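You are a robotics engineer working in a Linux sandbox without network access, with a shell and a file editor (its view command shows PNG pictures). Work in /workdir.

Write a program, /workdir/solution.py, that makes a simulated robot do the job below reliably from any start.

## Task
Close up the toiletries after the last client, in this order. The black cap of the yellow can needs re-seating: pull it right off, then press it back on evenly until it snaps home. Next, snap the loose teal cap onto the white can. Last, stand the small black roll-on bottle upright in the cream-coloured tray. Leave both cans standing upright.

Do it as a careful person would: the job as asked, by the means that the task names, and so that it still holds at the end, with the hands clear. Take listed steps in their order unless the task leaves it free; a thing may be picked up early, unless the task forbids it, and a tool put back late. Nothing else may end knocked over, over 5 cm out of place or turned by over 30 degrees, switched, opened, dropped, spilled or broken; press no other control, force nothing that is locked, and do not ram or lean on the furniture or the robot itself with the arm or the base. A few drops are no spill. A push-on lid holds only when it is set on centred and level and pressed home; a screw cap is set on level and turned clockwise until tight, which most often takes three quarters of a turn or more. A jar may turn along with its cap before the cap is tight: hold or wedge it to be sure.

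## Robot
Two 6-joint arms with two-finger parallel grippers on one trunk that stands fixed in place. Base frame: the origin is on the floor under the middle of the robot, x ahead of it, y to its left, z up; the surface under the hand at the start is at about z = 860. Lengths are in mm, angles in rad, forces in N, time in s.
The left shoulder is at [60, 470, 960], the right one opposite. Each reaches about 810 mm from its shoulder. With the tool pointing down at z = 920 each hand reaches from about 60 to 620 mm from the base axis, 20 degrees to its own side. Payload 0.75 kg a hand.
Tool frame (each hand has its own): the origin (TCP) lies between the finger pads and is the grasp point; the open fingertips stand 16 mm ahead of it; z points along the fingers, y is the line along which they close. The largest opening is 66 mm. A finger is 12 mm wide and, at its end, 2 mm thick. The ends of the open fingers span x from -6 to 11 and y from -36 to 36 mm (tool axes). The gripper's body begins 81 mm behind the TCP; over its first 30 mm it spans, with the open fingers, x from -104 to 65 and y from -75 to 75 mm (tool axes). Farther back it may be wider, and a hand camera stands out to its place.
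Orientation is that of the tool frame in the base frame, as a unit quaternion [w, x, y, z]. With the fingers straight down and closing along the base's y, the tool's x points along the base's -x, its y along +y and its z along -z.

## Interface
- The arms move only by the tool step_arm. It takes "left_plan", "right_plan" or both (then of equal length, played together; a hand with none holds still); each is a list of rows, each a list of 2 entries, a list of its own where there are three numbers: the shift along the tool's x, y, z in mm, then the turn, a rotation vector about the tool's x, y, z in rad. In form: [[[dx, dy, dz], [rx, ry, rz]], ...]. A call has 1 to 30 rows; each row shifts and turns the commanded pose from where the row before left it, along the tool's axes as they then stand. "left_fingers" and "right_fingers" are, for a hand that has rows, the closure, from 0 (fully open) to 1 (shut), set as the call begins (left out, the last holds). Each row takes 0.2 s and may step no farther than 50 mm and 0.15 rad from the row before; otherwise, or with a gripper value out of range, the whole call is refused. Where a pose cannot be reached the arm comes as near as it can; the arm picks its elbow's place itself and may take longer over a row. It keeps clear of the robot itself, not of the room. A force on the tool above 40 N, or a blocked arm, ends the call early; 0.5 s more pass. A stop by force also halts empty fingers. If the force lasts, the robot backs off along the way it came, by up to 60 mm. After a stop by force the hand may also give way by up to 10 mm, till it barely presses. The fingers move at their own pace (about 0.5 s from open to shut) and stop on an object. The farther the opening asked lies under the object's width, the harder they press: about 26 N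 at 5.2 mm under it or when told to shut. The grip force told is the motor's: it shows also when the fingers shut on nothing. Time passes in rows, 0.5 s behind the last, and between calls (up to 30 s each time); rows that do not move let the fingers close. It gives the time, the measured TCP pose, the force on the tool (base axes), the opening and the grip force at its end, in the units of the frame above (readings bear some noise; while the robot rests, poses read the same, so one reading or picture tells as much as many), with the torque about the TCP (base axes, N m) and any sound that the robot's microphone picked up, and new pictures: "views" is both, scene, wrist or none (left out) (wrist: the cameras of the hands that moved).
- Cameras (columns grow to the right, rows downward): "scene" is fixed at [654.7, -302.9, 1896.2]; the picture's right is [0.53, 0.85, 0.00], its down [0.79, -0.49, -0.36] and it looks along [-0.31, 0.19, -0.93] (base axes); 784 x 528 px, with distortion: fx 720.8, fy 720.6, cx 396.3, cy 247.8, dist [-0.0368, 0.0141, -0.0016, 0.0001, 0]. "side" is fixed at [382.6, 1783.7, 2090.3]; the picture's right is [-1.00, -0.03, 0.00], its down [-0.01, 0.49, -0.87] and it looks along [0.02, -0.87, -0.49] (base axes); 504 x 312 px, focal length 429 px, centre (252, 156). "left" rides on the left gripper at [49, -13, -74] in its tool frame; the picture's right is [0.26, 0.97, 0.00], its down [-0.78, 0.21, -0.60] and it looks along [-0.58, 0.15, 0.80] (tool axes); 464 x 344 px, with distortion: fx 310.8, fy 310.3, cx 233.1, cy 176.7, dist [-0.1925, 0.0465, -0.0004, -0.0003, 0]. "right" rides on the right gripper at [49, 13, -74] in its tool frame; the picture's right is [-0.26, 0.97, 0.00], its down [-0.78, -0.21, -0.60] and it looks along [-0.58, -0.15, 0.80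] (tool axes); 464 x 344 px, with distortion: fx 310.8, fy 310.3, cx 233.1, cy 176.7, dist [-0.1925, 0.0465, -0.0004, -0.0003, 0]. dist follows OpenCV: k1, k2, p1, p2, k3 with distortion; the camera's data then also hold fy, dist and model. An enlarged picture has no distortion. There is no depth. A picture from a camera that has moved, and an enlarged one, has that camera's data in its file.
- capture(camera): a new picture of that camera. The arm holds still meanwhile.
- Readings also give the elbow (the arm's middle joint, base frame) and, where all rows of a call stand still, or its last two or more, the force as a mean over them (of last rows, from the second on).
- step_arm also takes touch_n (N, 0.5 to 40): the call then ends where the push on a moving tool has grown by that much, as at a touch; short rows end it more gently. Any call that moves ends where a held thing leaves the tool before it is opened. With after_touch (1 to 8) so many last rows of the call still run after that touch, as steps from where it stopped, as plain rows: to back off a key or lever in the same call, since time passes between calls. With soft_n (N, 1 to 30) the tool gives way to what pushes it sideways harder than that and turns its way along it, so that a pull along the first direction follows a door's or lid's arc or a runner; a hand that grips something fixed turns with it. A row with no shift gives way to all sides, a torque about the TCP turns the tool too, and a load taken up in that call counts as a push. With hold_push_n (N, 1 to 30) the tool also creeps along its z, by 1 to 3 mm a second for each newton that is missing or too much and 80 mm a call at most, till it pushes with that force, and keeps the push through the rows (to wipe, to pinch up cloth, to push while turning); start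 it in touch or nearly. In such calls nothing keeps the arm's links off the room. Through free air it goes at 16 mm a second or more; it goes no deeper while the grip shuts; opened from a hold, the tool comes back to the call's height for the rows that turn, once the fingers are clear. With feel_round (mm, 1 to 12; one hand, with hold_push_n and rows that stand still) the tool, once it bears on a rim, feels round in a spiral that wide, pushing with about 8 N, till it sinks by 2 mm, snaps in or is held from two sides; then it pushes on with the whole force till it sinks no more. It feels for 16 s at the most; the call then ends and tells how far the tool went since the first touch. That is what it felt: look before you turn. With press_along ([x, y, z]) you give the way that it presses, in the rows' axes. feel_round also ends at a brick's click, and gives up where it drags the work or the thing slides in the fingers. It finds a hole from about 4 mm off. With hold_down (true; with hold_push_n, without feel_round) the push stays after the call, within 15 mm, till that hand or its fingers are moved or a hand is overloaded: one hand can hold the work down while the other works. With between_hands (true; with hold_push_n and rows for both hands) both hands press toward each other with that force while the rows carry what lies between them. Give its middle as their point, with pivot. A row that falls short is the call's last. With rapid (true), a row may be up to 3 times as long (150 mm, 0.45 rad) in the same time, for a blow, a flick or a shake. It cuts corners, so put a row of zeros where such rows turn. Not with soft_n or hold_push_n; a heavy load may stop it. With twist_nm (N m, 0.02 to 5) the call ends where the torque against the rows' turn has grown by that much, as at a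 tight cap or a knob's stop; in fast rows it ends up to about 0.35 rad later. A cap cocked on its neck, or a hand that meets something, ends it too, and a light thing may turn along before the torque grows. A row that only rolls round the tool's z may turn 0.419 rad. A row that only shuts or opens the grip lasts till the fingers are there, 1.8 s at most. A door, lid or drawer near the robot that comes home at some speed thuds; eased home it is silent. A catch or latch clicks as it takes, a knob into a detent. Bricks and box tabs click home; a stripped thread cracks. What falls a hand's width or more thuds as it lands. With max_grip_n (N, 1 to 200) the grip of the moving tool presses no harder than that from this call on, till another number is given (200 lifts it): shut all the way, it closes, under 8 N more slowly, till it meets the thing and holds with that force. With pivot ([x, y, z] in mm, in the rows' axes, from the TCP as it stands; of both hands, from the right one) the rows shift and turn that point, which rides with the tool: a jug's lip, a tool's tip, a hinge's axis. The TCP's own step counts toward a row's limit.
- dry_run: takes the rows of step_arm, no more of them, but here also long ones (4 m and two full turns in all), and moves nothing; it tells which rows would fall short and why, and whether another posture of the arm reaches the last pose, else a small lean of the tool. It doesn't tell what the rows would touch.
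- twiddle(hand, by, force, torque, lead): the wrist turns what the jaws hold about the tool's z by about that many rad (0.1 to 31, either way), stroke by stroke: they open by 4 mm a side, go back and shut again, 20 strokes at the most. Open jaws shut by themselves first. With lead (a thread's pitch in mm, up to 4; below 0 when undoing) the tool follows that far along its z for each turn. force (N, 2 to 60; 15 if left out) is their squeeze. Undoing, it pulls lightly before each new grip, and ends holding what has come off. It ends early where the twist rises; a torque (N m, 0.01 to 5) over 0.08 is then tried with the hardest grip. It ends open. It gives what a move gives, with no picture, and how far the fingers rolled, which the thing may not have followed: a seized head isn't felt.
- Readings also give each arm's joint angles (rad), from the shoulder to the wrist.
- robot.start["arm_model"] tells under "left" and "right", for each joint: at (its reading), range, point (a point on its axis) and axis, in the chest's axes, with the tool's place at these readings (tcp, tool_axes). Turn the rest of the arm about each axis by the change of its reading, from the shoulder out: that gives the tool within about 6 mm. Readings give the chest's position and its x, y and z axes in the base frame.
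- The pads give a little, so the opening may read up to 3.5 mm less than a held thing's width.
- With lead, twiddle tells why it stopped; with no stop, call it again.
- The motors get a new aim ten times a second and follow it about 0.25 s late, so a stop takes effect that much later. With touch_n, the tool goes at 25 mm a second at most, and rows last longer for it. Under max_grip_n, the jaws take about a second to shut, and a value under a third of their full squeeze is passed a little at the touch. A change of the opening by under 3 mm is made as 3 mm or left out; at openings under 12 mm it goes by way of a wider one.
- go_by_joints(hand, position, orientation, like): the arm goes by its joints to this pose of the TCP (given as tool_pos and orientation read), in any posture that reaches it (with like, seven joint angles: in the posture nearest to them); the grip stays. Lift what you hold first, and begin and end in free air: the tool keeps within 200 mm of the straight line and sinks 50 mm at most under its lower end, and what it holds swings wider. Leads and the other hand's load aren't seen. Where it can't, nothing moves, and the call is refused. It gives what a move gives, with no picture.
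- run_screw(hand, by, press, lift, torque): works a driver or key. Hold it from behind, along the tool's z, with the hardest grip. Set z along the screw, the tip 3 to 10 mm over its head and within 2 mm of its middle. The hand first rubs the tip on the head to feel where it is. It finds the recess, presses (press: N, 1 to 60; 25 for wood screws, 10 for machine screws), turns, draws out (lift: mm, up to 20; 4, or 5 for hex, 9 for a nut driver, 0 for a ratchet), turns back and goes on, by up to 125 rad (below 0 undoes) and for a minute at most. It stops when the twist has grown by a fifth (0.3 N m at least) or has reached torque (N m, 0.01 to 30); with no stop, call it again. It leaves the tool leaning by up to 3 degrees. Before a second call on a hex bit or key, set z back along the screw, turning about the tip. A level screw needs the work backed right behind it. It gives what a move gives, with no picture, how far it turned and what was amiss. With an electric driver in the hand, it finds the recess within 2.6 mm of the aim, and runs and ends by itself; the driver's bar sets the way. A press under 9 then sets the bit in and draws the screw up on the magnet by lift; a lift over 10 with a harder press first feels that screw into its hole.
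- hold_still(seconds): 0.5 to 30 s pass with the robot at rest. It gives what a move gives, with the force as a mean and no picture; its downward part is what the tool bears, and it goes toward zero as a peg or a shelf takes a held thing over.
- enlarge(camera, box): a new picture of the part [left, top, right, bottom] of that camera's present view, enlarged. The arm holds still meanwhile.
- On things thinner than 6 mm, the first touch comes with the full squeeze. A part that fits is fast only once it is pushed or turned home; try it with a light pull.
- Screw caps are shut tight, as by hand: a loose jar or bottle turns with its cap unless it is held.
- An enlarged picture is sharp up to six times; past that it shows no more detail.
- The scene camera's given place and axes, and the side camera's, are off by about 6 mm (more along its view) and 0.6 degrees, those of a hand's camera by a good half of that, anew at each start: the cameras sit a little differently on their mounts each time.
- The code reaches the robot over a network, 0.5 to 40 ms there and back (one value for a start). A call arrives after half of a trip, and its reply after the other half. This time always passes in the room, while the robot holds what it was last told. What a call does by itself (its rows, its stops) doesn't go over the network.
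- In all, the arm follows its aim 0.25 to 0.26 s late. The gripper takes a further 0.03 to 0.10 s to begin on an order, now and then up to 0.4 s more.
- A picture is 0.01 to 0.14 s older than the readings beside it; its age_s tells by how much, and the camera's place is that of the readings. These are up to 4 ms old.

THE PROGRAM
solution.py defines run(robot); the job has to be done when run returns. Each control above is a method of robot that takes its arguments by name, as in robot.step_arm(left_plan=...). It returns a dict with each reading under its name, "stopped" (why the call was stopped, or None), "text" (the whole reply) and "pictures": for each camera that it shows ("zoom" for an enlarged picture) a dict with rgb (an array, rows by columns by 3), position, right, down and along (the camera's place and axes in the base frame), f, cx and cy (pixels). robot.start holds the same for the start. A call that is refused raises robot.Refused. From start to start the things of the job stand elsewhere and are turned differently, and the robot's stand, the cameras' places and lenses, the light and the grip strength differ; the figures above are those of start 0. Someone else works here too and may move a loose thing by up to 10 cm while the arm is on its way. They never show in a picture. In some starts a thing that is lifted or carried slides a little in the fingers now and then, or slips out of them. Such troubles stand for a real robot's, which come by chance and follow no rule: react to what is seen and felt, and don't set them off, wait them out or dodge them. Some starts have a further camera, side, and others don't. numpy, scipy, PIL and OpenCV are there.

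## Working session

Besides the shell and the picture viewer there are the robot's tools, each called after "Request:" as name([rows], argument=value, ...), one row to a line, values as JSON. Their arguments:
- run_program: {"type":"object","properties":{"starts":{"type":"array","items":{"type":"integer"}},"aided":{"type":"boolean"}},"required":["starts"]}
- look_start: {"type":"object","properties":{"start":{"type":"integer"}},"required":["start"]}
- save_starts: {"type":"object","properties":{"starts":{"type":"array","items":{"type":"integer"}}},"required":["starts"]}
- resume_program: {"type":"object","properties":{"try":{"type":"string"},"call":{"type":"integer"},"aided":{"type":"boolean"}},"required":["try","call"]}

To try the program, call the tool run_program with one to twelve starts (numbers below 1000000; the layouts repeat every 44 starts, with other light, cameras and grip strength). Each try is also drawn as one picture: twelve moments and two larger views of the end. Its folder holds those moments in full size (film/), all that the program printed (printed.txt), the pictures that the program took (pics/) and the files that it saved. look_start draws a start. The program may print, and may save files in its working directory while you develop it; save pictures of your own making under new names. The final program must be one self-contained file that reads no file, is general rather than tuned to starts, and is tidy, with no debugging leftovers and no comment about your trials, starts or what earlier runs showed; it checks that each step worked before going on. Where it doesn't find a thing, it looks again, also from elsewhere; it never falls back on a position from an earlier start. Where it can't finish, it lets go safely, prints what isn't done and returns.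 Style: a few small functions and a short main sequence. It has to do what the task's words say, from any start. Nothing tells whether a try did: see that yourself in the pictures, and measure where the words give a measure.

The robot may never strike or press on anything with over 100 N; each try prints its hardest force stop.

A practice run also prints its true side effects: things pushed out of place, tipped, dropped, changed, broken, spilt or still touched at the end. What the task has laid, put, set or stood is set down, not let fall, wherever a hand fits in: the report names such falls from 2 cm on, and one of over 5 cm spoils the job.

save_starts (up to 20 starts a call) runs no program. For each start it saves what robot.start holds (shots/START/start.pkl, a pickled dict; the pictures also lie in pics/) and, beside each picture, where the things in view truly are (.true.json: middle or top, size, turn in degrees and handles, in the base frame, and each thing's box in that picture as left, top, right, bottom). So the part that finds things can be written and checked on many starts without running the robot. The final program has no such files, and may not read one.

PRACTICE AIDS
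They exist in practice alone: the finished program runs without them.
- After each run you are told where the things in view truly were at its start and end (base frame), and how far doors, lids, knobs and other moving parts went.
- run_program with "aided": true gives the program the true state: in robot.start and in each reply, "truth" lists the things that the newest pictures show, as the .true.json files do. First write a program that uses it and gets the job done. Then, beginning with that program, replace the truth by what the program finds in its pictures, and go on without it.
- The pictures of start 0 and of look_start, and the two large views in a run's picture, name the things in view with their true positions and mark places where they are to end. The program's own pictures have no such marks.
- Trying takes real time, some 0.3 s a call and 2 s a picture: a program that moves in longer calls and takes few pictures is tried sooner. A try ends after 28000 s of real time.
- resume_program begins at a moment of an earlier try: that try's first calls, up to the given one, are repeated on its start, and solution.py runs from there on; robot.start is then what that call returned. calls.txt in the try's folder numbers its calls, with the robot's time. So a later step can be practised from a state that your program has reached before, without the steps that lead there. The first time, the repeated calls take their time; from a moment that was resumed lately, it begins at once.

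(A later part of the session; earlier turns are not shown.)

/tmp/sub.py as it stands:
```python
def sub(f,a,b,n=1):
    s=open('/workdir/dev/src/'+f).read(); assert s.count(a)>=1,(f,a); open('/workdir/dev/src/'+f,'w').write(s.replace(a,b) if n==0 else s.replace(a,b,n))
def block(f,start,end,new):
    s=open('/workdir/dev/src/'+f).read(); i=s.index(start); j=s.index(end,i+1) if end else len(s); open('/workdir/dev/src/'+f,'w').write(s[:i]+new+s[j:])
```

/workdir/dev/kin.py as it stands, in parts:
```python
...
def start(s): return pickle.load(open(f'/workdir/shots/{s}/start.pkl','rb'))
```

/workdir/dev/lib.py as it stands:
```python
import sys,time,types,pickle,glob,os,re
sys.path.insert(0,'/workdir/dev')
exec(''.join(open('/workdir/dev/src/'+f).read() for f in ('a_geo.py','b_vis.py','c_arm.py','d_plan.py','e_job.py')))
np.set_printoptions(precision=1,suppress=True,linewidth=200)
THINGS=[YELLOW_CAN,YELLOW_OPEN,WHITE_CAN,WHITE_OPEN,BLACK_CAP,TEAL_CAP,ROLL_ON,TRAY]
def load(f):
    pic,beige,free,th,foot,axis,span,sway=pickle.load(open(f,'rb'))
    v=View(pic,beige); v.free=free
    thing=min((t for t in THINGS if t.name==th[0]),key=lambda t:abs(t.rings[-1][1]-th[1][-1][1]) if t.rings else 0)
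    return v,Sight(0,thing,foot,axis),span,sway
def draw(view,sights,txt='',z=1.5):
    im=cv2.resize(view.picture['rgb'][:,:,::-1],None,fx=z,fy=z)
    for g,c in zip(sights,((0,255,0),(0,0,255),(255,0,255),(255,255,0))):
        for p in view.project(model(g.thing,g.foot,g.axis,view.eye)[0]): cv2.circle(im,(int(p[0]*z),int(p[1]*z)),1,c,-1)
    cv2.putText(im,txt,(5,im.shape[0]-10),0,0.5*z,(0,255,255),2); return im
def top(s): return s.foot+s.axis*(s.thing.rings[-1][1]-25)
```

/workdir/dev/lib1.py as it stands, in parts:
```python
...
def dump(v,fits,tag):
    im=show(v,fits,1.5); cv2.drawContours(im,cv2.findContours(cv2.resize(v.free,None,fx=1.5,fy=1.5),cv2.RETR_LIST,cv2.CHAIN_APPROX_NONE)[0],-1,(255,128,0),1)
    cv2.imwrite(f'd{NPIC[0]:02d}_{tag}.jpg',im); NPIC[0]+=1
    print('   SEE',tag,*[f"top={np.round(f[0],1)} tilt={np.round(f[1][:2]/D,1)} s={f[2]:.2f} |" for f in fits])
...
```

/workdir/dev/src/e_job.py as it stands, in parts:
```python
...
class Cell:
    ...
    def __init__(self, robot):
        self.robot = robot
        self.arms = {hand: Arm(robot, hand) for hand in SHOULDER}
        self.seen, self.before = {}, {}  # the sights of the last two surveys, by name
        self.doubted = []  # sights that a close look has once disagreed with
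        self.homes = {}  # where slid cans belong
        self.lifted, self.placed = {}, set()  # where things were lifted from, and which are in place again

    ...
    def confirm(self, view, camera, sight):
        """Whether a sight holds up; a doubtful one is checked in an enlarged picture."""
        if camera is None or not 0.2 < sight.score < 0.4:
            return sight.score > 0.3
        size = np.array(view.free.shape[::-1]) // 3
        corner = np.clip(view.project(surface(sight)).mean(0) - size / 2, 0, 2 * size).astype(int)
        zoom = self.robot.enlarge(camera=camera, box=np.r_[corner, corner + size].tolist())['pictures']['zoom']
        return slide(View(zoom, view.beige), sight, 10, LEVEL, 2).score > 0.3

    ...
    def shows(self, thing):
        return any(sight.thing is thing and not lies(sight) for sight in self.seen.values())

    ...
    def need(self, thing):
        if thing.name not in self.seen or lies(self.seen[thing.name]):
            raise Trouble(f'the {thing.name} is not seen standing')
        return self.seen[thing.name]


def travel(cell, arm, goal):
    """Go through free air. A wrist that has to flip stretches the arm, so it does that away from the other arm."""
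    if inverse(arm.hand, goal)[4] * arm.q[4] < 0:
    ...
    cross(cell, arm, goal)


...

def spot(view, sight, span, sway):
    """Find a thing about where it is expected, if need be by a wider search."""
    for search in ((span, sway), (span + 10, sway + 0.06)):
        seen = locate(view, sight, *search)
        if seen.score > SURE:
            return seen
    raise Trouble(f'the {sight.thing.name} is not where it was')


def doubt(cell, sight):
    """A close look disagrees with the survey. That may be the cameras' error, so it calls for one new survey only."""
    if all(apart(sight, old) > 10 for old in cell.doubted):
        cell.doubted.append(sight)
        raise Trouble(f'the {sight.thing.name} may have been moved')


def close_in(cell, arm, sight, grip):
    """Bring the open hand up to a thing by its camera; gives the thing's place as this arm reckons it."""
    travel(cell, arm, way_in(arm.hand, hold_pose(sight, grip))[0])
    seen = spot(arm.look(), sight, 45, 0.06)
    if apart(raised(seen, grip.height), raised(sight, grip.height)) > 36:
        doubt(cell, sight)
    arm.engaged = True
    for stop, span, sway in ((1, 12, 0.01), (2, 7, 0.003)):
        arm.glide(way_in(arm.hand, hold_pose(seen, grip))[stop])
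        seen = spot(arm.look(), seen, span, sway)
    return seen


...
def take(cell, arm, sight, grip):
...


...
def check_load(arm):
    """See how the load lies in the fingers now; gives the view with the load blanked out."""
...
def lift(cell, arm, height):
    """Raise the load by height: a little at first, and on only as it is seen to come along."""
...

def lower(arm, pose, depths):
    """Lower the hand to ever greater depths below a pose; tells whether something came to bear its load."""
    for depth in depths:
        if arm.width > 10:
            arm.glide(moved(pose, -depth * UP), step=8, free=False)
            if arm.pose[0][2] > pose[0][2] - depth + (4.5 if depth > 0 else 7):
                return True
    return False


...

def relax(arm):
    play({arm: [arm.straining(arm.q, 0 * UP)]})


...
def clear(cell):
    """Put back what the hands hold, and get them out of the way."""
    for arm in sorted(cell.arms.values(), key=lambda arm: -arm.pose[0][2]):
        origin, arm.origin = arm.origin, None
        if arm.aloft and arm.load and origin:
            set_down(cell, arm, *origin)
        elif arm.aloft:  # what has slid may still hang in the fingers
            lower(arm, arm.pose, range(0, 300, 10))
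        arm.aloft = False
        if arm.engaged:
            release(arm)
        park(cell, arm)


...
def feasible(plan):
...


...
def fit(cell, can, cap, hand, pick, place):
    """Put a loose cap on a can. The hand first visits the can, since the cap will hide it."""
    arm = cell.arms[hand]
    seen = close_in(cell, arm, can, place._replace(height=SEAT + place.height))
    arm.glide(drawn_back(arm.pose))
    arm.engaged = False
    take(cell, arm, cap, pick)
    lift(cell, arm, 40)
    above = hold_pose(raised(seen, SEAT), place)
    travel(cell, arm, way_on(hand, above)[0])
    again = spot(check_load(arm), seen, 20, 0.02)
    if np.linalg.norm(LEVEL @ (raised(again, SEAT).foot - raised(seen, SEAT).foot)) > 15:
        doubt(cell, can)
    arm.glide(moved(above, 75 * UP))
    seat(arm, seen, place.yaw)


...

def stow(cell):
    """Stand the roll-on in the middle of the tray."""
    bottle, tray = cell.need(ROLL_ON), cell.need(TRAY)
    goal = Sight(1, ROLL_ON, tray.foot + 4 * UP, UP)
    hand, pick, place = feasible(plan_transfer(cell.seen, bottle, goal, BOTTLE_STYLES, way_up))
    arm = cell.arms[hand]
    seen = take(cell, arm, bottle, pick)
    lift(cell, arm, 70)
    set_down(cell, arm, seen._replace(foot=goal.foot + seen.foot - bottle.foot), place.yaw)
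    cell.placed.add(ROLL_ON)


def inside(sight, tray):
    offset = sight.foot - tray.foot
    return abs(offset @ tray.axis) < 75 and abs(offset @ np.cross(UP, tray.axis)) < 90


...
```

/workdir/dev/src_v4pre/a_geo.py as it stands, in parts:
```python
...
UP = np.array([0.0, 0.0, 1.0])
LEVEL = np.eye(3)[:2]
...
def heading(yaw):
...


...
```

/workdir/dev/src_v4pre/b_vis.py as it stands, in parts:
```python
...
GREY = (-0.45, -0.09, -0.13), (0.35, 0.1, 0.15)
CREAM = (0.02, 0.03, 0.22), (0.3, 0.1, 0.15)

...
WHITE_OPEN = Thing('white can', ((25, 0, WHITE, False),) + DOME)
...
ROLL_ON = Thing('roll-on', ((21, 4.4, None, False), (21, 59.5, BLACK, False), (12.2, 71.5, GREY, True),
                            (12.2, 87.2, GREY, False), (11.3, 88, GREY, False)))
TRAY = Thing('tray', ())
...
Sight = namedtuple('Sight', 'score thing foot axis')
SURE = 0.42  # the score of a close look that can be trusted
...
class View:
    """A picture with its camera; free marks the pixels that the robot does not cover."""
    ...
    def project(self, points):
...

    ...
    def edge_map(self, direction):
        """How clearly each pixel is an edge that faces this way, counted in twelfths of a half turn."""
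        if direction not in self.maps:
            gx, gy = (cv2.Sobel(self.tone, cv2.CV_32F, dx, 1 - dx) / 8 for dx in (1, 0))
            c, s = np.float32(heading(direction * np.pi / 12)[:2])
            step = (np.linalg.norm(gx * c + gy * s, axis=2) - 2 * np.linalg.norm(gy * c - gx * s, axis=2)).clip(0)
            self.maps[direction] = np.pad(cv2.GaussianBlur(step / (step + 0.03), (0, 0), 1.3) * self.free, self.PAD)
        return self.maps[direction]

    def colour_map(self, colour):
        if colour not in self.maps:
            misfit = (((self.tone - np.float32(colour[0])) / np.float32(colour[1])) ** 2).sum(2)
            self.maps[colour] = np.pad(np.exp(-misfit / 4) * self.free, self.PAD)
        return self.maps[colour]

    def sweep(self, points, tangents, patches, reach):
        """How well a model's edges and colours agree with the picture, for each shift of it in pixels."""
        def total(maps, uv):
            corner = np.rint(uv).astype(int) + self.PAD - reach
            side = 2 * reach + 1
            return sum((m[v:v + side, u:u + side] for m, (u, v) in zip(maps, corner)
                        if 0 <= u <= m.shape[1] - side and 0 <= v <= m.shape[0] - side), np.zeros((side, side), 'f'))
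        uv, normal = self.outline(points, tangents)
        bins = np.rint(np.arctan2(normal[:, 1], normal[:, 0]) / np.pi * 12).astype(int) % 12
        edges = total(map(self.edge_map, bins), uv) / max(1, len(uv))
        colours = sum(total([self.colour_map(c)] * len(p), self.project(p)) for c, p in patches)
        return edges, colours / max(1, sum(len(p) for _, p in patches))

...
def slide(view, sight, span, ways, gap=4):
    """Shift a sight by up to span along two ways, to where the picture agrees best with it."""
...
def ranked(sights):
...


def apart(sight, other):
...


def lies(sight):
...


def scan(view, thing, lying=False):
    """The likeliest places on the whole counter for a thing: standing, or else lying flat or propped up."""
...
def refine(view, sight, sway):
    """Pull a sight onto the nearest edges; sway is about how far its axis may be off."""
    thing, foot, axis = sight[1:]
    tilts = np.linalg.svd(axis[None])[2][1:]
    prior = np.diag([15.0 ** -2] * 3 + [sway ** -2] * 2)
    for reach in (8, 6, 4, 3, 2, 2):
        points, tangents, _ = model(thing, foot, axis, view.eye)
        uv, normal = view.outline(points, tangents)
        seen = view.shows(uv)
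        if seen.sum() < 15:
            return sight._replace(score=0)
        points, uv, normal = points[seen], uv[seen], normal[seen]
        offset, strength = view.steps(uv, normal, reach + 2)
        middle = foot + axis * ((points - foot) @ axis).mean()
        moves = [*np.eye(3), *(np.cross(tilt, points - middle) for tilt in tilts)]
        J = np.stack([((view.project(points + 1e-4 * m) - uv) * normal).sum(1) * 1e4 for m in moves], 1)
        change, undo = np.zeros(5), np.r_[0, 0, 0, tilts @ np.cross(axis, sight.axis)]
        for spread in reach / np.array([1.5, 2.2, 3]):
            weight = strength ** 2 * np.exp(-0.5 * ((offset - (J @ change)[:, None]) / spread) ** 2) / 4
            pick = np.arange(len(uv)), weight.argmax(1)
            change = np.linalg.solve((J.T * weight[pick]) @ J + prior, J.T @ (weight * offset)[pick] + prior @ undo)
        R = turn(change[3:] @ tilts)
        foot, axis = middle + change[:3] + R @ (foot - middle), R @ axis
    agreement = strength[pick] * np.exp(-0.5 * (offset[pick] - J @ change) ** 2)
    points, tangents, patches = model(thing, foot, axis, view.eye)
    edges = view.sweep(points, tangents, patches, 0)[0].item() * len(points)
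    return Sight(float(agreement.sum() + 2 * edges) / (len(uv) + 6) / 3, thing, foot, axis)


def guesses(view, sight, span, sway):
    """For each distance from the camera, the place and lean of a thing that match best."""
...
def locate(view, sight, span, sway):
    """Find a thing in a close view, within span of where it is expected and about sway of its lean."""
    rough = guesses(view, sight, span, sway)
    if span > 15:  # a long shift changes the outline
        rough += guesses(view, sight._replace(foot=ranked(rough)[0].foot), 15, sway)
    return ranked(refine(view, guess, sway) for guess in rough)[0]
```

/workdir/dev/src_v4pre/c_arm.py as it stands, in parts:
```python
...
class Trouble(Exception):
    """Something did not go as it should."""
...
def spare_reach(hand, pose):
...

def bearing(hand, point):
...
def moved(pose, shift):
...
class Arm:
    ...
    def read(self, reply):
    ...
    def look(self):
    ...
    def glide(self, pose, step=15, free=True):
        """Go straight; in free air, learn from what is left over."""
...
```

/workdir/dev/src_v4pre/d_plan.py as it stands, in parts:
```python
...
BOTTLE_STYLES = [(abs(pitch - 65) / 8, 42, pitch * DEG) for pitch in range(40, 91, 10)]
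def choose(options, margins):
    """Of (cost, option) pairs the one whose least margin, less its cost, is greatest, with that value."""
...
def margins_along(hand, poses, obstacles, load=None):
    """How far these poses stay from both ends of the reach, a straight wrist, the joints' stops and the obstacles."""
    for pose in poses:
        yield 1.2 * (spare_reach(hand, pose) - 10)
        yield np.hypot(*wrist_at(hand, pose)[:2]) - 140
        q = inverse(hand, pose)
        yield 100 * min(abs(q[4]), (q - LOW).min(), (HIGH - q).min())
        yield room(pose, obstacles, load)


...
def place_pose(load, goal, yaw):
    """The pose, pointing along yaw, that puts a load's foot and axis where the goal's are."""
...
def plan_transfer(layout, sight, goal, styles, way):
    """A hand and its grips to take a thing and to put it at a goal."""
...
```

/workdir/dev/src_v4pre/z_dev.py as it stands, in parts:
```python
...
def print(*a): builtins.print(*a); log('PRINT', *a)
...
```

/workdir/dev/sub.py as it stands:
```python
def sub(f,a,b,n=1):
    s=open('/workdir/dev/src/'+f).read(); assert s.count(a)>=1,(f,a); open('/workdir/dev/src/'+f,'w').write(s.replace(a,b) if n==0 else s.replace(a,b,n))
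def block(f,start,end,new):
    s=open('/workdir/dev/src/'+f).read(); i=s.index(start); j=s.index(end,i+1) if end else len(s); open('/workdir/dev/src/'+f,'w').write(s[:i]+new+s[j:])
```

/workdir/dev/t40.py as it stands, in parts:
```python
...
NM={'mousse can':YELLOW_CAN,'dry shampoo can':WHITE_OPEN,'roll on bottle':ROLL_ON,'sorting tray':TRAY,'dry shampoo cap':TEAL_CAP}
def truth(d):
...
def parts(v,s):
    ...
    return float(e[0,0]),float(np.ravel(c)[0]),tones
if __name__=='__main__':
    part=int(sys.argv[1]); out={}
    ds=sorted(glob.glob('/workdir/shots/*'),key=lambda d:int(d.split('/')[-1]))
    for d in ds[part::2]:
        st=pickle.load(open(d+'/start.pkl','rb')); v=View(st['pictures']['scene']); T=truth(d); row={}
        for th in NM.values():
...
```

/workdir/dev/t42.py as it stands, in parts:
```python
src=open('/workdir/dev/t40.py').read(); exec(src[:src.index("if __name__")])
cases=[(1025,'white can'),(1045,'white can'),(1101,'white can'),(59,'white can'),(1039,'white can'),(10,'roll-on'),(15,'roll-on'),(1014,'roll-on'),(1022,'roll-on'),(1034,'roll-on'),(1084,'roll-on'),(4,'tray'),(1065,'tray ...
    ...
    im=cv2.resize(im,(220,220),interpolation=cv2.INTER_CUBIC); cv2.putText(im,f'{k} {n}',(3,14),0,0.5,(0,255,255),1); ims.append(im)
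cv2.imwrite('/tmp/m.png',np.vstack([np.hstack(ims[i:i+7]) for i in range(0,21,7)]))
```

```bash
cd /workdir && cat > dev/t44.py <<'E'
exec(open('/workdir/dev/lib.py').read())
cv2.setNumThreads(1)
# collect first looks with their accepted result
C=[]
fs=sorted(glob.glob('/workdir/runs/029_*/v*.pkl')+glob.glob('/workdir/runs/032_*/v*.pkl')+glob.glob('/workdir/runs/024_*/v*.pkl'))
for f in fs:
    v,s,span,sway=load(f)
    if span not in (45,20) or lies(s): continue
    if '032_start145' in f and int(f[-6:-4])>18: continue
    t=locate(v,s,span,sway)
    if t.score<0.45: t=locate(v,s,15,sway); print('redo',f,round(t.score,2),top(t)-top(s))
    if t.score>0.45: C.append((f,t.foot,t.axis,t.score))
pickle.dump(C,open('/tmp/t44.pkl','wb')); print(len(C))
E
time OMP_NUM_THREADS=1 python3 dev/t44.py
```

```text
redo /workdir/runs/032_start145/v18.pkl 0.53 [-17.3   5.9  -8.3]
252
real	6m0.251s
user	5m52.746s
sys	0m4.742s
```

```bash
cd /workdir && cat > dev/t45.py <<'E'
import sys
var=sys.argv[1]
S=''.join(open('/workdir/dev/src/'+f).read() for f in ('a_geo.py','b_vis.py','c_arm.py','d_plan.py','e_job.py'))
L=open('/workdir/dev/lib.py').read()
def rep(a,b):
    global S
    assert a in S,a
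    S=S.replace(a,b)
if var[0]=='p':
    be,bc=map(float,var[1:].split(','))
    rep("np.pad(cv2.GaussianBlur(step / (step + 0.03), (0, 0), 1.3) * self.free, self.PAD)",f"np.pad((cv2.GaussianBlur(step / (step + 0.03), (0, 0), 1.3)-{be}) * self.free, self.PAD)")
    rep("np.pad(np.exp(-misfit / 4) * self.free, self.PAD)",f"np.pad((np.exp(-misfit / 4)-{bc}) * self.free, self.PAD)")
    rep("return edges, colours / max(1, sum(len(p) for _, p in patches))",f"return edges+{be}, {bc}+colours / max(1, sum(len(p) for _, p in patches))")
    rep("    edges = view.sweep(points, tangents, patches, 0)[0].item() * len(points)","    seen = view.shows(view.project(points))\n    edges = view.sweep(points[seen], tangents[seen], patches, 0)[0].item() * seen.sum()")
if var[0]=='f':
    rep("        rough += guesses(view, sight._replace(foot=ranked(rough)[0].foot), 15, sway)","        rough += guesses(view, sight._replace(foot=ranked(rough)[0].foot), 15, sway) + guesses(view, sight, 15, sway)")
exec(re.sub(r"exec\(''.join.*",'exec(S)',L) if (re:=__import__('re')) else '')
cv2.setNumThreads(1)
C=pickle.load(open('/tmp/t44.pkl','rb')); bad=[]; n=0; t0=time.time()
for k,(f,foot,axis,sc) in enumerate(C):
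    v,s,span,sway=load(f); t=s._replace(foot=foot,axis=axis)
    if s.thing is not WHITE_OPEN and k%3: continue
    rng=np.random.default_rng(k)
    # hide the top of the picture up to near the thing's top ring
    for hard in ((0,1) if s.thing is WHITE_OPEN else (k%2,)):
        if hard: v.free=v.free.copy(); v.free[:25]=0; v.maps={}
        g=s._replace(foot=s.foot+top(t)-top(s)+heading(rng.uniform(0,6.28))*span*rng.uniform(.2,.7)+UP*rng.uniform(-8,8))
        if '145/v18' in f and not hard: g=s
        r=locate(v,g,span,sway); n+=1; e=np.linalg.norm(top(r)-top(t))
        if e>8 or r.score<SURE: bad.append((f[14:-4].replace('_start','/'),s.thing.name[0],hard,round(e),round(r.score,2)))
print(var,n,len(bad),'wrong&sure',sum(b[3]>8 and b[4]>SURE for b in bad),'%.0fs'%(time.time()-t0),bad)
E
export OMP_NUM_THREADS=1; (python3 dev/t45.py 0; python3 dev/t45.py f) > /tmp/a.txt 2>&1 & (python3 dev/t45.py p0.3,0.5; python3 dev/t45.py p0.4,0.6) > /tmp/b.txt 2>&1; wait; cat /tmp/a.txt /tmp/b.txt
```

```text
Still running in the background as job /tmp/bash_jobs.1000/2b87faa64580 (pid 12181).
```

```bash
cat /tmp/bash_jobs.1000/2b87faa64580/rc 2>/dev/null; pgrep -af t45; cat /tmp/a.txt /tmp/b.txt | cut -c1-1500
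```

```text
0
0 207 2 wrong&sure 0 365s [('029/95/v21', 'w', 1, 45, 0.31), ('032/145/v18', 'w', 0, 57, 0.35)]
f 207 0 wrong&sure 0 358s []
p0.3,0.5 207 1 wrong&sure 0 359s [('024/65/v18', 'w', 1, 69, 0.29)]
p0.4,0.6 207 3 wrong&sure 0 312s [('024/65/v18', 'w', 0, 84, 0.24), ('024/65/v18', 'w', 1, 69, 0.29), ('032/145/v18', 'w', 1, 53, 0.17)]
```

```bash
cd /workdir && python3 - <<'E'
exec(open('dev/sub.py').read())
sub('b_vis.py','''    if span > 15:  # a long shift changes the outline
        rough += guesses(view, sight._replace(foot=ranked(rough)[0].foot), 15, sway)
''','''    if span > 15:  # a long shift changes the outline, so search afresh round the best guess and round the expected place
        for foot in (ranked(rough)[0].foot, sight.foot):
            rough += guesses(view, sight._replace(foot=foot), 15, sway)
''')
E
cat > dev/t46.py <<'E'
src=open('/workdir/dev/t40.py').read(); exec(src[:src.index("if __name__")])
def lighting(tone,beige,size,spread):
    for _ in range(2):
        w=np.exp(-(((tone-beige)/np.float32(spread))**2).sum(2,keepdims=True))+1e-4
        s=np.dstack([tone*w,w])
        for _ in range(2): s=cv2.blur(s,(size,size))
        beige=s[...,:3]/s[...,3:]
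    return beige
def mkview(pic,size,spread):
    v=View(pic)
    if size:
        f=lighting(v.tone,np.zeros(3,'f'),size,spread); v.tone=v.tone-f; v.field=f
    return v
if __name__=='__main__':
    ims=[]
    for k in (146,1034,1104,1058):
        st=pickle.load(open(f'/workdir/shots/{k}/start.pkl','rb')); v0=View(st['pictures']['scene']); t=time.time(); v=mkview(st['pictures']['scene'],101,(0.35,0.12,0.15)); print(time.time()-t)
        M=np.linalg.inv(np.float32([[1/3,1.5,.75],[1/3,-1.5,.75],[1/3,0,-1.5]]))
        back=lambda t:(np.exp((t+np.float32([5.15,0.15,0.2]))@M)-25).clip(0,255).astype('u1')[:,:,::-1]
        ims.append(np.hstack([cv2.resize(back(x),None,fx=.6,fy=.6) for x in (v0.tone,v.field,v.tone)]))
    cv2.imwrite('/tmp/m.png',np.vstack(ims))
E
python3 dev/t46.py
```

```text
0.0738682746887207
0.0719919204711914
0.07509827613830566
0.06744980812072754
```

View /tmp/m.png

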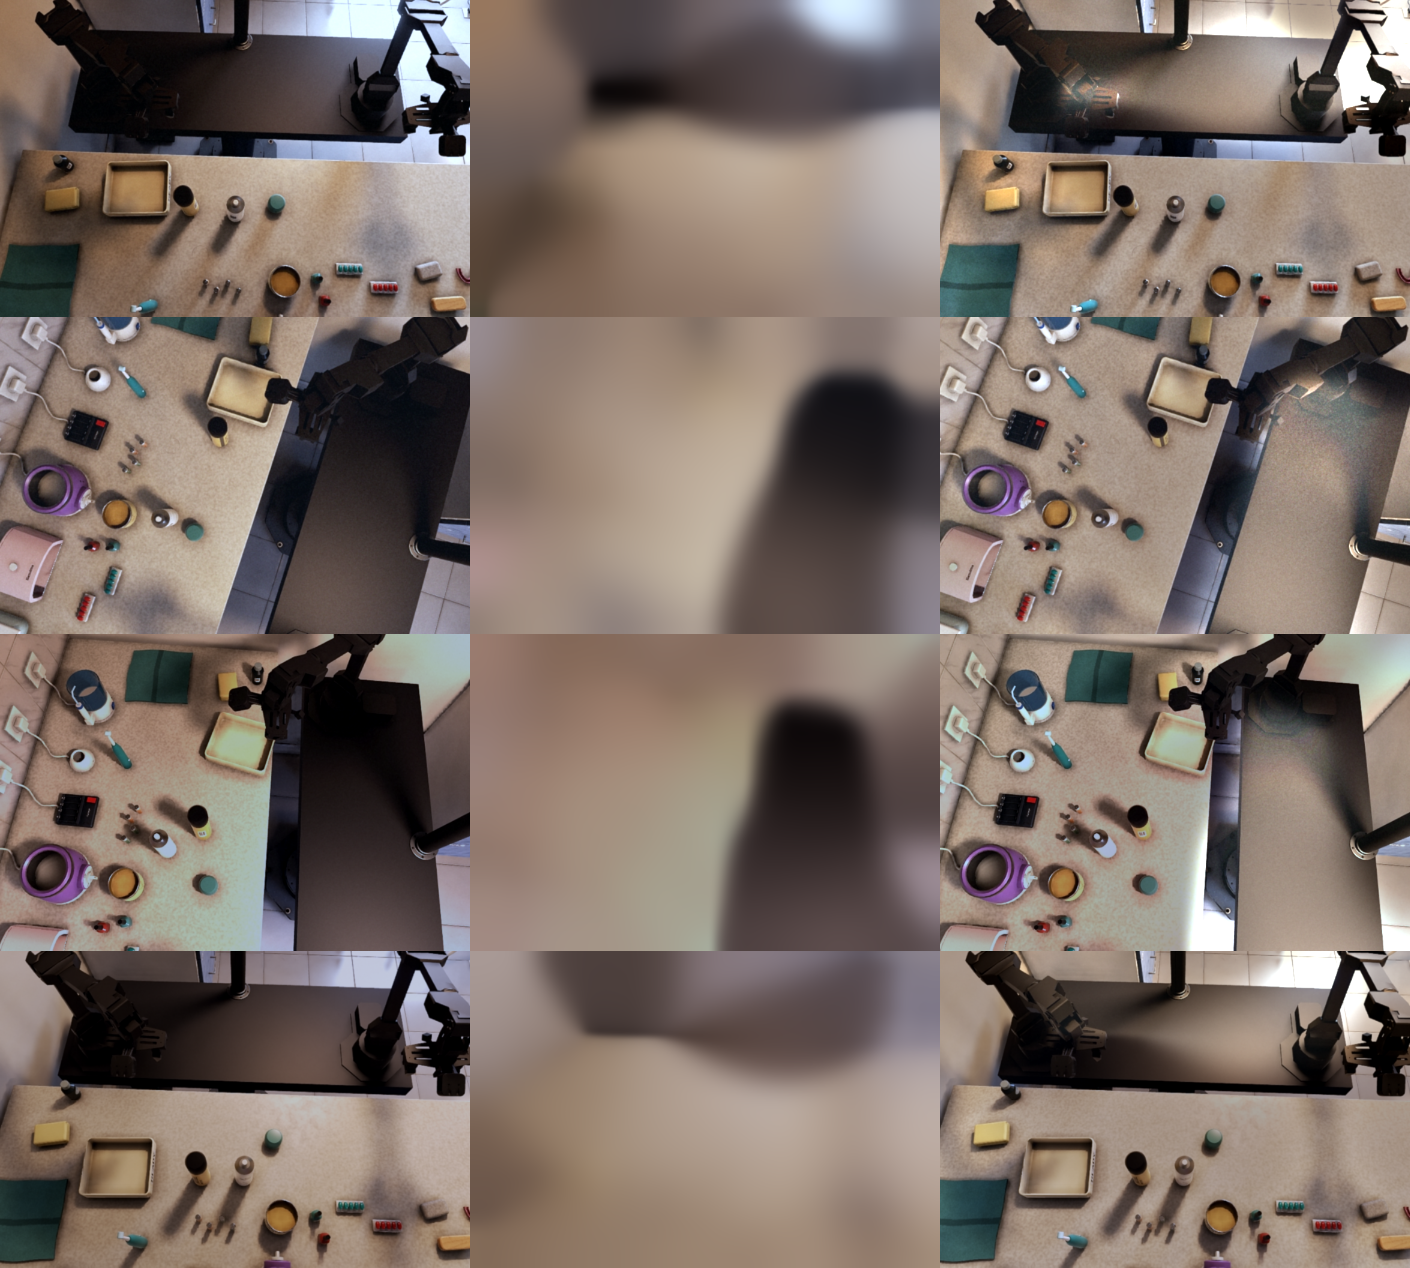

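```bash
cd /workdir && cat > dev/t47.py <<'E'
src=open('/workdir/dev/t40.py').read(); exec(src[:src.index("if __name__")])
def field(tone,size,spread):
    light=np.zeros(3,'f')
    for _ in range(2):
        w=np.exp(-(((tone-light)/np.float32(spread))**2).sum(2,keepdims=True))
        s=cv2.blur(cv2.blur(np.dstack([tone*w,w]),(size,size)),(size,size))
        light=s[...,:3]/(s[...,3:]+0.02)
    return light
part=int(sys.argv[1]); out={}
ds=sorted(glob.glob('/workdir/shots/*'),key=lambda d:int(d.split('/')[-1]))
for d in ds[part::2]:
    st=pickle.load(open(d+'/start.pkl','rb')); v=View(st['pictures']['scene']); T=truth(d); row={}
    v.tone=v.tone-field(v.tone,101,(0.35,0.12,0.15))
    for th in NM.values():
        S=scan(v,th); t=T.get(th.name)
        loc=slide(v,t,25,LEVEL) if t else None
        row[th.name]=dict(cands=[(s.score,apart(s,t),s.foot,*parts(v,s)[:2]) for s in S],true=loc and (loc.score,apart(loc,t),*parts(v,loc)))
    out[int(d.split('/')[-1])]=row
pickle.dump(out,open(f'/tmp/t47_{part}.pkl','wb'))
E
export OMP_NUM_THREADS=1; python3 dev/t47.py 0 & python3 dev/t47.py 1; wait; sed 's/t40_/t47_/g' dev/t41.py > /tmp/t41b.py; python3 /tmp/t41b.py | grep -v colour.*xx | cut -c1-260
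```

```text
== yellow can 180 true score pct [0.4  0.44 0.5  0.53 0.57 0.61 0.69] edges [0.41 0.49 0.51 0.56 0.61] col [0.55 0.6  0.64 0.68 0.77]
   false top [(1093, 0.43, 0.39, 0.81), (1039, 0.42, 0.42, 0.79), (1039, 0.41, 0.44, 0.73), (1071, 0.41, 0.37, 0.86), (1055, 0.38, 0.34, 0.92), (1102, 0.38, 0.32, 0.75), (1052, 0.38, 0.39, 0.76), (1115, 0.37, 0.32, 0.84)]
   bad (start,true,e,c,top) []
   colour ((-1.5, -0.03, -0.15), (0.4, 0.2, 0.25)) mean [-1.31  0.04 -0.05] sd [0.11 0.05 0.06] lo [-1.61 -0.06 -0.23] hi [-1.03  0.15  0.1 ]
   colour ((-1.5, -0.03, -0.15), (0.4, 0.2, 0.25)) mean [-1.55 -0.09 -0.28] sd [0.11 0.09 0.1 ] lo [-1.91 -0.29 -0.48] hi [-1.37  0.11 -0.04]
== white can 180 true score pct [0.22 0.32 0.35 0.4  0.44 0.5  0.57] edges [0.28 0.33 0.36 0.41 0.51] col [0.46 0.61 0.65 0.67 0.74]
   false top [(1039, 0.43, 0.47, 0.64), (59, 0.41, 0.44, 0.72), (59, 0.41, 0.43, 0.73), (43, 0.36, 0.4, 0.69), (1034, 0.36, 0.43, 0.64), (1101, 0.36, 0.39, 0.71), (1039, 0.35, 0.45, 0.57), (1058, 0.35, 0.47, 0.52)]
   bad (start,true,e,c,top) [(1025, 0.25, 0.3, 0.66, 0.26), (1045, 0.22, 0.28, 0.58, 0.23), (1101, 0.26, 0.32, 0.63, 0.36)]
   colour ((-0.1, -0.03, -0.1), (0.5, 0.15, 0.22)) mean [-0.08 -0.01 -0.06] sd [0.22 0.09 0.15] lo [-0.48 -0.25 -0.46] hi [0.53 0.14 0.22]
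   colour ((-0.64, 0.07, 0.07), (0.25, 0.1, 0.15)) mean [-0.62  0.06  0.04] sd [0.1  0.03 0.05] lo [-0.86 -0.01 -0.09] hi [-0.42  0.15  0.14]
   colour ((-0.1, -0.03, -0.1), (0.5, 0.15, 0.22)) mean [-0.37 -0.02 -0.11] sd [0.33 0.07 0.11] lo [-0.85 -0.22 -0.36] hi [0.45 0.09 0.08]
   colour ((-0.1, -0.03, -0.1), (0.5, 0.15, 0.22)) mean [ 0.25 -0.11 -0.18] sd [0.09 0.04 0.05] lo [-0.04 -0.27 -0.46] hi [ 0.46 -0.01 -0.05]
== roll-on 180 true score pct [0.21 0.28 0.31 0.36 0.41 0.45 0.58] edges [0.25 0.33 0.4  0.43 0.5 ] col [0.4  0.46 0.55 0.6  0.72]
   false top [(1077, 0.3, 0.45, 0.44), (1002, 0.3, 0.33, 0.7), (8, 0.29, 0.32, 0.68), (1018, 0.29, 0.34, 0.65), (1040, 0.28, 0.37, 0.57), (39, 0.28, 0.46, 0.41), (1005, 0.28, 0.39, 0.51), (14, 0.28, 0.33, 0.64)]
   bad (start,true,e,c,top) [(10, 0.27, 0.35, 0.57, 0.28), (36, 0.28, 0.41, 0.48, 0.28), (15, 0.21, 0.25, 0.61, 0.22), (1014, 0.29, 0.3, 0.77, 0.29), (1022, 0.24, 0.28, 0.69, 0.24), (1034, 0.24, 0.4, 0.4, 0.26), (1110, 0.29, 0.27, 0.66, 0.28)]
   colour ((-1.5, -0.03, -0.15), (0.4, 0.2, 0.25)) mean [-1.4  -0.12 -0.22] sd [0.12 0.06 0.1 ] lo [-1.67 -0.23 -0.43] hi [-1.22  0.02 -0.01]
   colour ((-0.45, -0.09, -0.13), (0.35, 0.1, 0.15)) mean [-0.52 -0.14 -0.22] sd [0.14 0.04 0.05] lo [-1.   -0.24 -0.34] hi [-0.4  -0.06 -0.11]
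   colour ((-0.45, -0.09, -0.13), (0.35, 0.1, 0.15)) mean [-0.3  -0.12 -0.18] sd [0.16 0.04 0.06] lo [-0.81 -0.21 -0.31] hi [-0.17 -0.04 -0.08]
== tray 180 true score pct [0.24 0.28 0.38 0.47 0.55 0.63 0.73] edges [0.34 0.4  0.48 0.52 0.65] col [0.3  0.51 0.57 0.6  0.78]
   false top [(18, 0.61, 0.61, 0.8), (1074, 0.57, 0.53, 0.89), (26, 0.5, 0.45, 0.9), (1002, 0.49, 0.46, 0.85), (24, 0.44, 0.5, 0.68), (1065, 0.38, 0.47, 0.61), (1012, 0.37, 0.37, 0.79), (48, 0.37, 0.4, 0.72)]
   bad (start,true,e,c,top) [(4, 0.28, 0.36, 0.59, 0.26), (16, 0.28, 0.39, 0.52, 0.32), (1065, 0.37, 0.49, 0.56, 0.38), (1115, 0.26, 0.41, 0.45, 0.28), (59, 0.24, 0.34, 0.51, 0.28), (1104, 0.25, 0.5, 0.3, 0.24)]
   colour ((0.02, 0.03, 0.22), (0.3, 0.1, 0.15)) mean [0.05 0.02 0.14] sd [0.06 0.04 0.08] lo [-0.25 -0.04  0.01] hi [0.18 0.15 0.4 ]
== teal cap 171 true score pct [0.06 0.28 0.39 0.47 0.6  0.64 0.71] edges [0.16 0.42 0.46 0.54 0.65] col [0.16 0.39 0.6  0.68 0.78]
   false top [(1040, 0.32, 0.76, 0.22), (39, 0.31, 0.8, 0.19), (1058, 0.3, 0.28, 0.84), (1065, 0.28, 0.26, 0.9), (1069, 0.28, 0.29, 0.78), (1088, 0.28, 0.75, 0.18), (1025, 0.28, 0.25, 0.91), (1108, 0.28, 0.8, 0.15)]
   bad (start,true,e,c,top) [(1031, 0.19, 0.34, 0.35, 0.27), (1053, 0.11, 0.23, 0.25, 0.23), (1097, 0.06, 0.16, 0.16, 0.16), (1058, 0.3, 0.53, 0.36, 0.3), (1086, 0.27, 0.42, 0.44, 0.27)]
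   colour ((-0.6, -0.55, -0.32), (0.5, 0.2, 0.2)) mean [-1.14 -0.39 -0.2 ] sd [0.16 0.08 0.07] lo [-1.44 -0.56 -0.33] hi [-0.45 -0.19 -0.02]
   colour ((-0.6, -0.55, -0.32), (0.5, 0.2, 0.2)) mean [-0.62 -0.48 -0.28] sd [0.14 0.06 0.06] lo [-0.94 -0.61 -0.42] hi [-0.34 -0.35 -0.15]
   colour ((-0.6, -0.55, -0.32), (0.5, 0.2, 0.2)) mean [-0.47 -0.62 -0.39] sd [0.14 0.06 0.06] lo [-0.87 -0.71 -0.55] hi [-0.19 -0.41 -0.21]
```

```bash
cd /workdir && python3 - <<'E'
import pickle,numpy as np
np.set_printoptions(precision=0,suppress=True,linewidth=200)
D={**pickle.load(open('/tmp/t40_0.pkl','rb')),**pickle.load(open('/tmp/t40_1.pkl','rb'))}
for k in (18,36,26,6,1002,24,33,1043,1074,1065): print(k,[(round(c[0],2),round(c[1]),round(c[3],2)) for c in D[k]['tray']['cands']],round(D[k]['tray']['true'][0],2))
far=sorted([(round(c[0],2),k,round(c[1]),round(c[3],2),round(c[4],2)) for k,r in D.items() for c in r['tray']['cands'] if c[1]>120],reverse=True); print(far[:10])
print('top-cand error',np.percentile([r['tray']['cands'][0][1] for r in D.values()],[50,90,95,98]))
for n in ('yellow can','white can','roll-on'): print(n,[(k,[(round(c[0],2),round(c[1])) for c in r[n]['cands']]) for k,r in D.items() if any(c[1]>40 and c[0]>0.33 for c in r[n]['cands'])][:14])
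E
```

```text
18 [(0.82, 10, 0.7), (0.7, 40, 0.6), (0.29, 385, 0.32)] 0.79
36 [(0.7, 21, 0.65), (0.58, 45, 0.53), (0.35, 43, 0.31)] 0.69
26 [(0.71, 10, 0.62), (0.53, 43, 0.46), (0.22, 240, 0.27)] 0.71
6 [(0.7, 22, 0.64), (0.52, 51, 0.49), (0.29, 194, 0.3)] 0.74
1002 [(0.64, 14, 0.61), (0.5, 46, 0.46), (0.25, 215, 0.3)] 0.66
24 [(0.64, 15, 0.61), (0.5, 44, 0.5), (0.38, 60, 0.36)] 0.66
33 [(0.68, 14, 0.64), (0.48, 41, 0.44), (0.37, 27, 0.36)] 0.68
1043 [(0.71, 13, 0.65), (0.45, 40, 0.42), (0.34, 15, 0.34)] 0.72
1074 [(0.73, 24, 0.65)] 0.73
1065 [(0.4, 42, 0.46), (0.35, 22, 0.45), (0.24, 328, 0.3)] 0.39
[(0.37, 1014, 184, 0.36, 0.82), (0.37, 2, 198, 0.36, 0.81), (0.36, 1112, 208, 0.33, 0.89), (0.36, 1102, 176, 0.37, 0.77), (0.36, 1092, 210, 0.41, 0.69), (0.36, 1058, 165, 0.35, 0.84), (0.36, 48, 174, 0.35, 0.83), (0.35, 1058, 172, 0.35, 0.79), (0.35, 1044, 173, 0.4, 0.67), (0.34, 1083, 190, 0.38, 0.69)]
top-cand error [10. 22. 27. 34.]
yellow can [(42, [(0.61, 12), (0.35, 206), (0.23, 280)]), (58, [(0.56, 18), (0.35, 267), (0.32, 280)]), (1019, [(0.68, 2), (0.36, 227), (0.28, 391)]), (1039, [(0.54, 15), (0.42, 212), (0.4, 235)]), (1041, [(0.62, 5), (0.34, 255), (0.26, 174)]), (1055, [(0.68, 5), (0.36, 234), (0.29, 260)]), (1071, [(0.48, 10), (0.39, 159), (0.32, 303)]), (1089, [(0.59, 6), (0.33, 368), (0.32, 168)]), (1093, [(0.65, 3), (0.37, 309), (0.23, 227)]), (1101, [(0.68, 7), (0.35, 268), (0.33, 381)]), (1115, [(0.54, 22), (0.36, 258), (0.35, 189)]), (1042, [(0.45, 8), (0.35, 135), (0.25, 263)]), (1052, [(0.57, 7), (0.39, 280), (0.28, 288)]), (1074, [(0.56, 19), (0.34, 187), (0.24, 344)])]
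white can [(2, [(0.45, 10), (0.33, 580), (0.3, 412)]), (10, [(0.59, 1), (0.34, 534), (0.22, 309)]), (46, [(0.44, 19), (0.33, 563), (0.21, 156)]), (1039, [(0.5, 12), (0.4, 361), (0.34, 477)]), (1071, [(0.39, 10), (0.35, 345), (0.35, 325)]), (43, [(0.56, 13), (0.36, 650), (0.26, 423)]), (59, [(0.46, 3), (0.41, 399), (0.4, 334)]), (1034, [(0.52, 7), (0.34, 440), (0.22, 387)]), (1070, [(0.62, 3), (0.33, 585), (0.25, 181)])]
roll-on []
```

```bash
cd /workdir && export OMP_NUM_THREADS=1 && (python3 dev/t12.py 0 > /tmp/p0_old.txt 2>&1 & python3 dev/t12.py 1 > /tmp/p1_old.txt 2>&1; wait) ; python3 - <<'E'
exec(open('dev/sub.py').read())
sub('b_vis.py','CREAM = (0.02, 0.03, 0.22), (0.3, 0.1, 0.15)','CREAM = (0, 0.06, 0.27), (0.45, 0.16, 0.22)')
sub('d_plan.py','yield 1.2 * (spare_reach(hand, pose) - 10)','yield spare_reach(hand, pose) - 16')
f='e_job.py'
sub(f,'''        self.doubted = []  # sights that a close look has once disagreed with
''','''        self.doubted, self.missed = [], []  # sights that a close look has disagreed with, or found nothing at
''')
sub(f,'''        if camera is None or not 0.2 < sight.score < 0.4:
''','''        if sight.score < 0.45 and any(sight.thing is old.thing and apart(sight, old) < 20 for old in self.missed):
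            return False
        if camera is None or not 0.2 < sight.score < 0.4:
''')
block(f,'def spot(','def doubt(','''def spot(arm, sight, span, sway):
    """Find a thing about where it is expected; if need be, look again from farther back and search more widely."""
    for again in (False, True):
        view = check_load(arm) if arm.load else arm.look()
        seen = locate(view, sight, span + 10 * again, sway + 0.06 * again)
        if seen.score > SURE:
            return seen
        if not again:
            arm.glide(moved(arm.pose, -25 * view.axes[2]))
    raise Missing(f'the {sight.thing.name} is not where it was')


''')
sub(f,'spot(arm.look(), ','spot(arm, ',0)
sub(f,'spot(check_load(arm), ','spot(arm, ')
sub(f,'''    seen = spot(arm, sight, 45, 0.06)
    if apart''','''    cell.missed.append(sight)  # until it is found
    seen = spot(arm, sight, 45, 0.06)
    cell.missed.pop()
    if apart''')
sub(f,'raise Missing','raise Trouble')
block(f,'def lower(','def relax(','''def lower(arm, pose, depths, slack):
    """Lower the hand to ever greater depths below a pose; tells whether something held it up by more than slack."""
    for depth in depths:
        arm.glide(moved(pose, -depth * UP), step=8, free=False)
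        if arm.pose[0][2] > pose[0][2] - depth + slack:
            return True
    return False


def set_down(cell, arm, goal, yaw):
    """Carry the load to over a goal, and lower it there until it is borne."""
    travel(cell, arm, moved(place_pose(arm.load, goal, yaw), 70 * UP))
    check_load(arm)
    pose = place_pose(arm.load, goal, yaw)
    if lower(arm, pose, (-28, -8), 8):
        arm.glide(moved(pose, 70 * UP))
        raise Trouble(f'something is in the way of the {goal.thing.name}')
    lower(arm, pose, range(6, 37, 6), 4.5)
    arm.aloft = False


''')
sub(f,'''        elif arm.aloft:  # what has slid may still hang in the fingers
            lower(arm, arm.pose, range(0, 300, 10))
''','''        elif arm.aloft and arm.width > 10:  # what has slid may still hang in the fingers
            lower(arm, arm.pose, range(10, 300, 10), 11)
''')
block(f,'def stow(','def inside(','''def stow(cell):
    """Stand the roll-on in the middle of the tray, or a little nearer if that is hard to reach."""
    def plan(goal):
        return plan_transfer(cell.seen, bottle, goal, BOTTLE_STYLES, way_up)
    bottle, tray = cell.need(ROLL_ON), cell.need(TRAY)
    goals = [Sight(1, ROLL_ON, tray.foot + 4 * UP - nearer * heading(bearing('right', tray.foot)), UP) for nearer in (0, 25)]
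    goal = choose(zip((0, 4), goals), lambda goal: [plan(goal)[0]])[1]
    hand, pick, place = feasible(plan(goal))
    arm = cell.arms[hand]
    seen = take(cell, arm, bottle, pick)
    lift(cell, arm, 70)
    set_down(cell, arm, seen._replace(foot=goal.foot + seen.foot - bottle.foot), place.yaw)
    cell.placed.add(ROLL_ON)


''')
E
dev/build.sh dev; (python3 dev/t12.py 0 > /tmp/p0.txt 2>&1 & python3 dev/t12.py 1 > /tmp/p1.txt 2>&1; wait); sort -n /tmp/p0_old.txt /tmp/p1_old.txt | sed 's/ [0-9]*s$//' > /tmp/old.txt; sort -n /tmp/p0.txt /tmp/p1.txt | sed 's/ [0-9]*s$//' > /tmp/new.txt; grep -c v0 /tmp/old.txt /tmp/new.txt; diff /tmp/old.txt /tmp/new.txt | grep '^>' | cut -c1-220
```

```text
undefined: [] unused: []
1340 /workdir/solution.py
/tmp/old.txt:22
/tmp/new.txt:26
>  0 Y 28 (v0 10; y[-120. 150.] 28 r h120 p12 s0) r h120 p12 s0 / p42 s0 | T 27 l p42 s0 | R 27 p80 !!6[ 28. -633.]
>  1 Y 28 (v0 15; y[-90. 30.] 28 r h120 p12 s0) l h120 p12 s10 / p42 s0 | T 27 l p42 s0 | R 28 p70 !!14[ -1. -631.]
>  2 Y 30 (v0 12; y[-60. 0.] 29 r h100 p18 s0) l h100 p12 s10 / p42 s0 | T 27 l p42 s0 | R 25 p90
>  4 Y 30 r h100 p12 s0 / p42 s0 | T 19 l p34 s-20 | R 28 p80 !!24[ -39. -673.]
>  5 Y 30 (v0 14; y[-60. 30.] 28 r h120 p12 s0) l h100 p12 s-10 / p42 s0 | T 25 l p38 s0 | R 27 p80
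>  6 Y 30 (v0 20; y[-60. -30.] 30 l h100 p12 s0) l h100 p12 s0 / p42 s0 | T 27 l p42 s0 | R 25 p90 !!24[ 14. -630.]
>  7 Y 30 (v0 -30; y[-90. 60.] 28 r h120 p12 s0) l h100 p12 s-10 / p42 s0 | T 27 (v0 -26; w[-120. 0.] 26 l h100 p12 s20) l p42 s0 back 26 | R 28 p70
>  8 Y 29 l h100 p12 s20 / p42 s10 | T 27 l p42 s0 | R 27 p90
>  9 Y 30 (v0 -14; y[-150. -30.] 28 r h120 p12 s0) l h100 p12 s10 / p42 s0 | T 27 l p42 s0 | R 27 p90
> 10 Y 29 (v0 -1; y[-60. -30.] 28 r h120 p12 s0) l h100 p6 s0 / p42 s0 | T 27 l p42 s0 | R 26 p90
> 12 Y 30 (v0 -9; y[-90. 0.] 30 r h100 p12 s0) l h100 p12 s-10 / p42 s0 | T 27 (v0 17; w[-30. 30.] 28 l h120 p12 s0) l p42 s0 back 28 | R 25 p80
> 13 Y 30 (v0 -9; y[-90. 0.] 26 r h100 p12 s20) l h100 p12 s10 / p42 s0 | T 26 l p42 s-20 | R 28 p80
> 15 Y 27 l h100 p12 s10 / p42 s20 | T 27 l p42 s0 | R 27 p90 !!17[ -39. -688.]
> 17 Y 30 (v0 19; y[-60. 0.] 28 r h120 p12 s0) l h100 p12 s-10 / p42 s0 | T 27 l p42 s0 | R 12 p60 !!3[ 28. -633.]
> 18 Y 27 l h100 p12 s20 / p42 s20 | T 27 (v0 6; w[-30. 60.] 27 l h120 p12 s-10) l p42 s0 back 27 | R 26 p70
> 20 Y 30 (v0 -42; w[-60. 90.] 28 l h120 p12 s0)(v0 -42; y[-120. -120.] 29 l h100 p6 s0) l h100 p12 s-10 / p42 s0 | T 27 l p42 s0 back 28 | R 21 p60
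> 21 Y 29 (v0 -12; y[-150. 0.] 28 r h120 p12 s0) l h100 p12 s10 / p42 s0 | T 23 r p42 s0 | R 27 p90 !!16[ -39. -673.]
> 22 Y 30 l h100 p12 s-10 / p42 s0 | T 27 l p42 s0 | R 23 p80 !!5[ -15. -637.]
> 24 Y 29 l h100 p6 s0 / p42 s0 | T 20 l p34 s0 | R 26 p90
> 25 Y 23 l h100 p6 s30 / p42 s30 | T 25 l p38 s0 | R 23 p80 !!4[ 14. -630.]
> 30 Y 23 r h100 p12 s0 / p34 s0 | T 27 l p42 s0 | R 26 p80
> 31 Y 23 r h100 p18 s10 / p34 s10 | T 27 l p42 s0 | R 25 p90 !!23[ 14. -630.]
> 32 Y 27 (v0 2; y[-60. 30.] 28 r h120 p12 s0) l h120 p12 s10 / p42 s10 | T 27 l p42 s0 | R 27 p90
> 34 Y 30 (v0 -10; y[-120. -30.] 27 r h120 p12 s-10) l h100 p12 s10 / p42 s0 | T 27 l p42 s0 | R 29 p70 !!2[ -35. -702.]
> 35 Y 30 (v0 -32; y[-90. 30.] 28 r h120 p12 s0) l h100 p12 s-10 / p42 s0 | T 27 (v0 1; w[-60. 30.] 27 l h120 p12 s-10) l p42 s0 back 27 | R 27 p80 !!24[ -39. -673.]
> 36 Y 29 (v0 -39; y[-150. 90.] 28 r h120 p12 s0) l h100 p12 s20 / p42 s10 | T 21 l p38 s0 | R 29 p70 !!4[ 41. -641.]
> 37 Y 29 (v0 -24; y[-90. -30.] 28 r h100 p12 s-10) l h100 p12 s0 / p42 s10 | T 22 l p38 s0 | R 19 p70 !!22[ -39. -673.]
> 39 Y 30 (v0 -2; y[-60. 0.] 28 r h120 p12 s0) l h100 p12 s0 / p42 s0 | T 25 l p38 s0 | R 28 p80 !!8[ -15. -637.]
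> 40 Y 30 (v0 5; y[-90. -30.] 28 r h120 p12 s0) l h100 p12 s10 / p42 s0 | T 27 l p42 s0 | R 27 p80 !!21[ -39. -688.]
> 41 Y 29 (v0 6; y[-210. 30.] 28 r h120 p12 s0) l h100 p6 s20 / p42 s0 | T 27 l p42 s0 | R 29 p70 !!6[ -1. -631.]
> 42 Y 22 (v0 -10; w[ 0. 90.] 23 l h120 p12 s0) l h120 p6 s10 / p42 s20 | T 27 l p42 s0 back 28 | R 28 p80 !!16[ -15. -637.]
```

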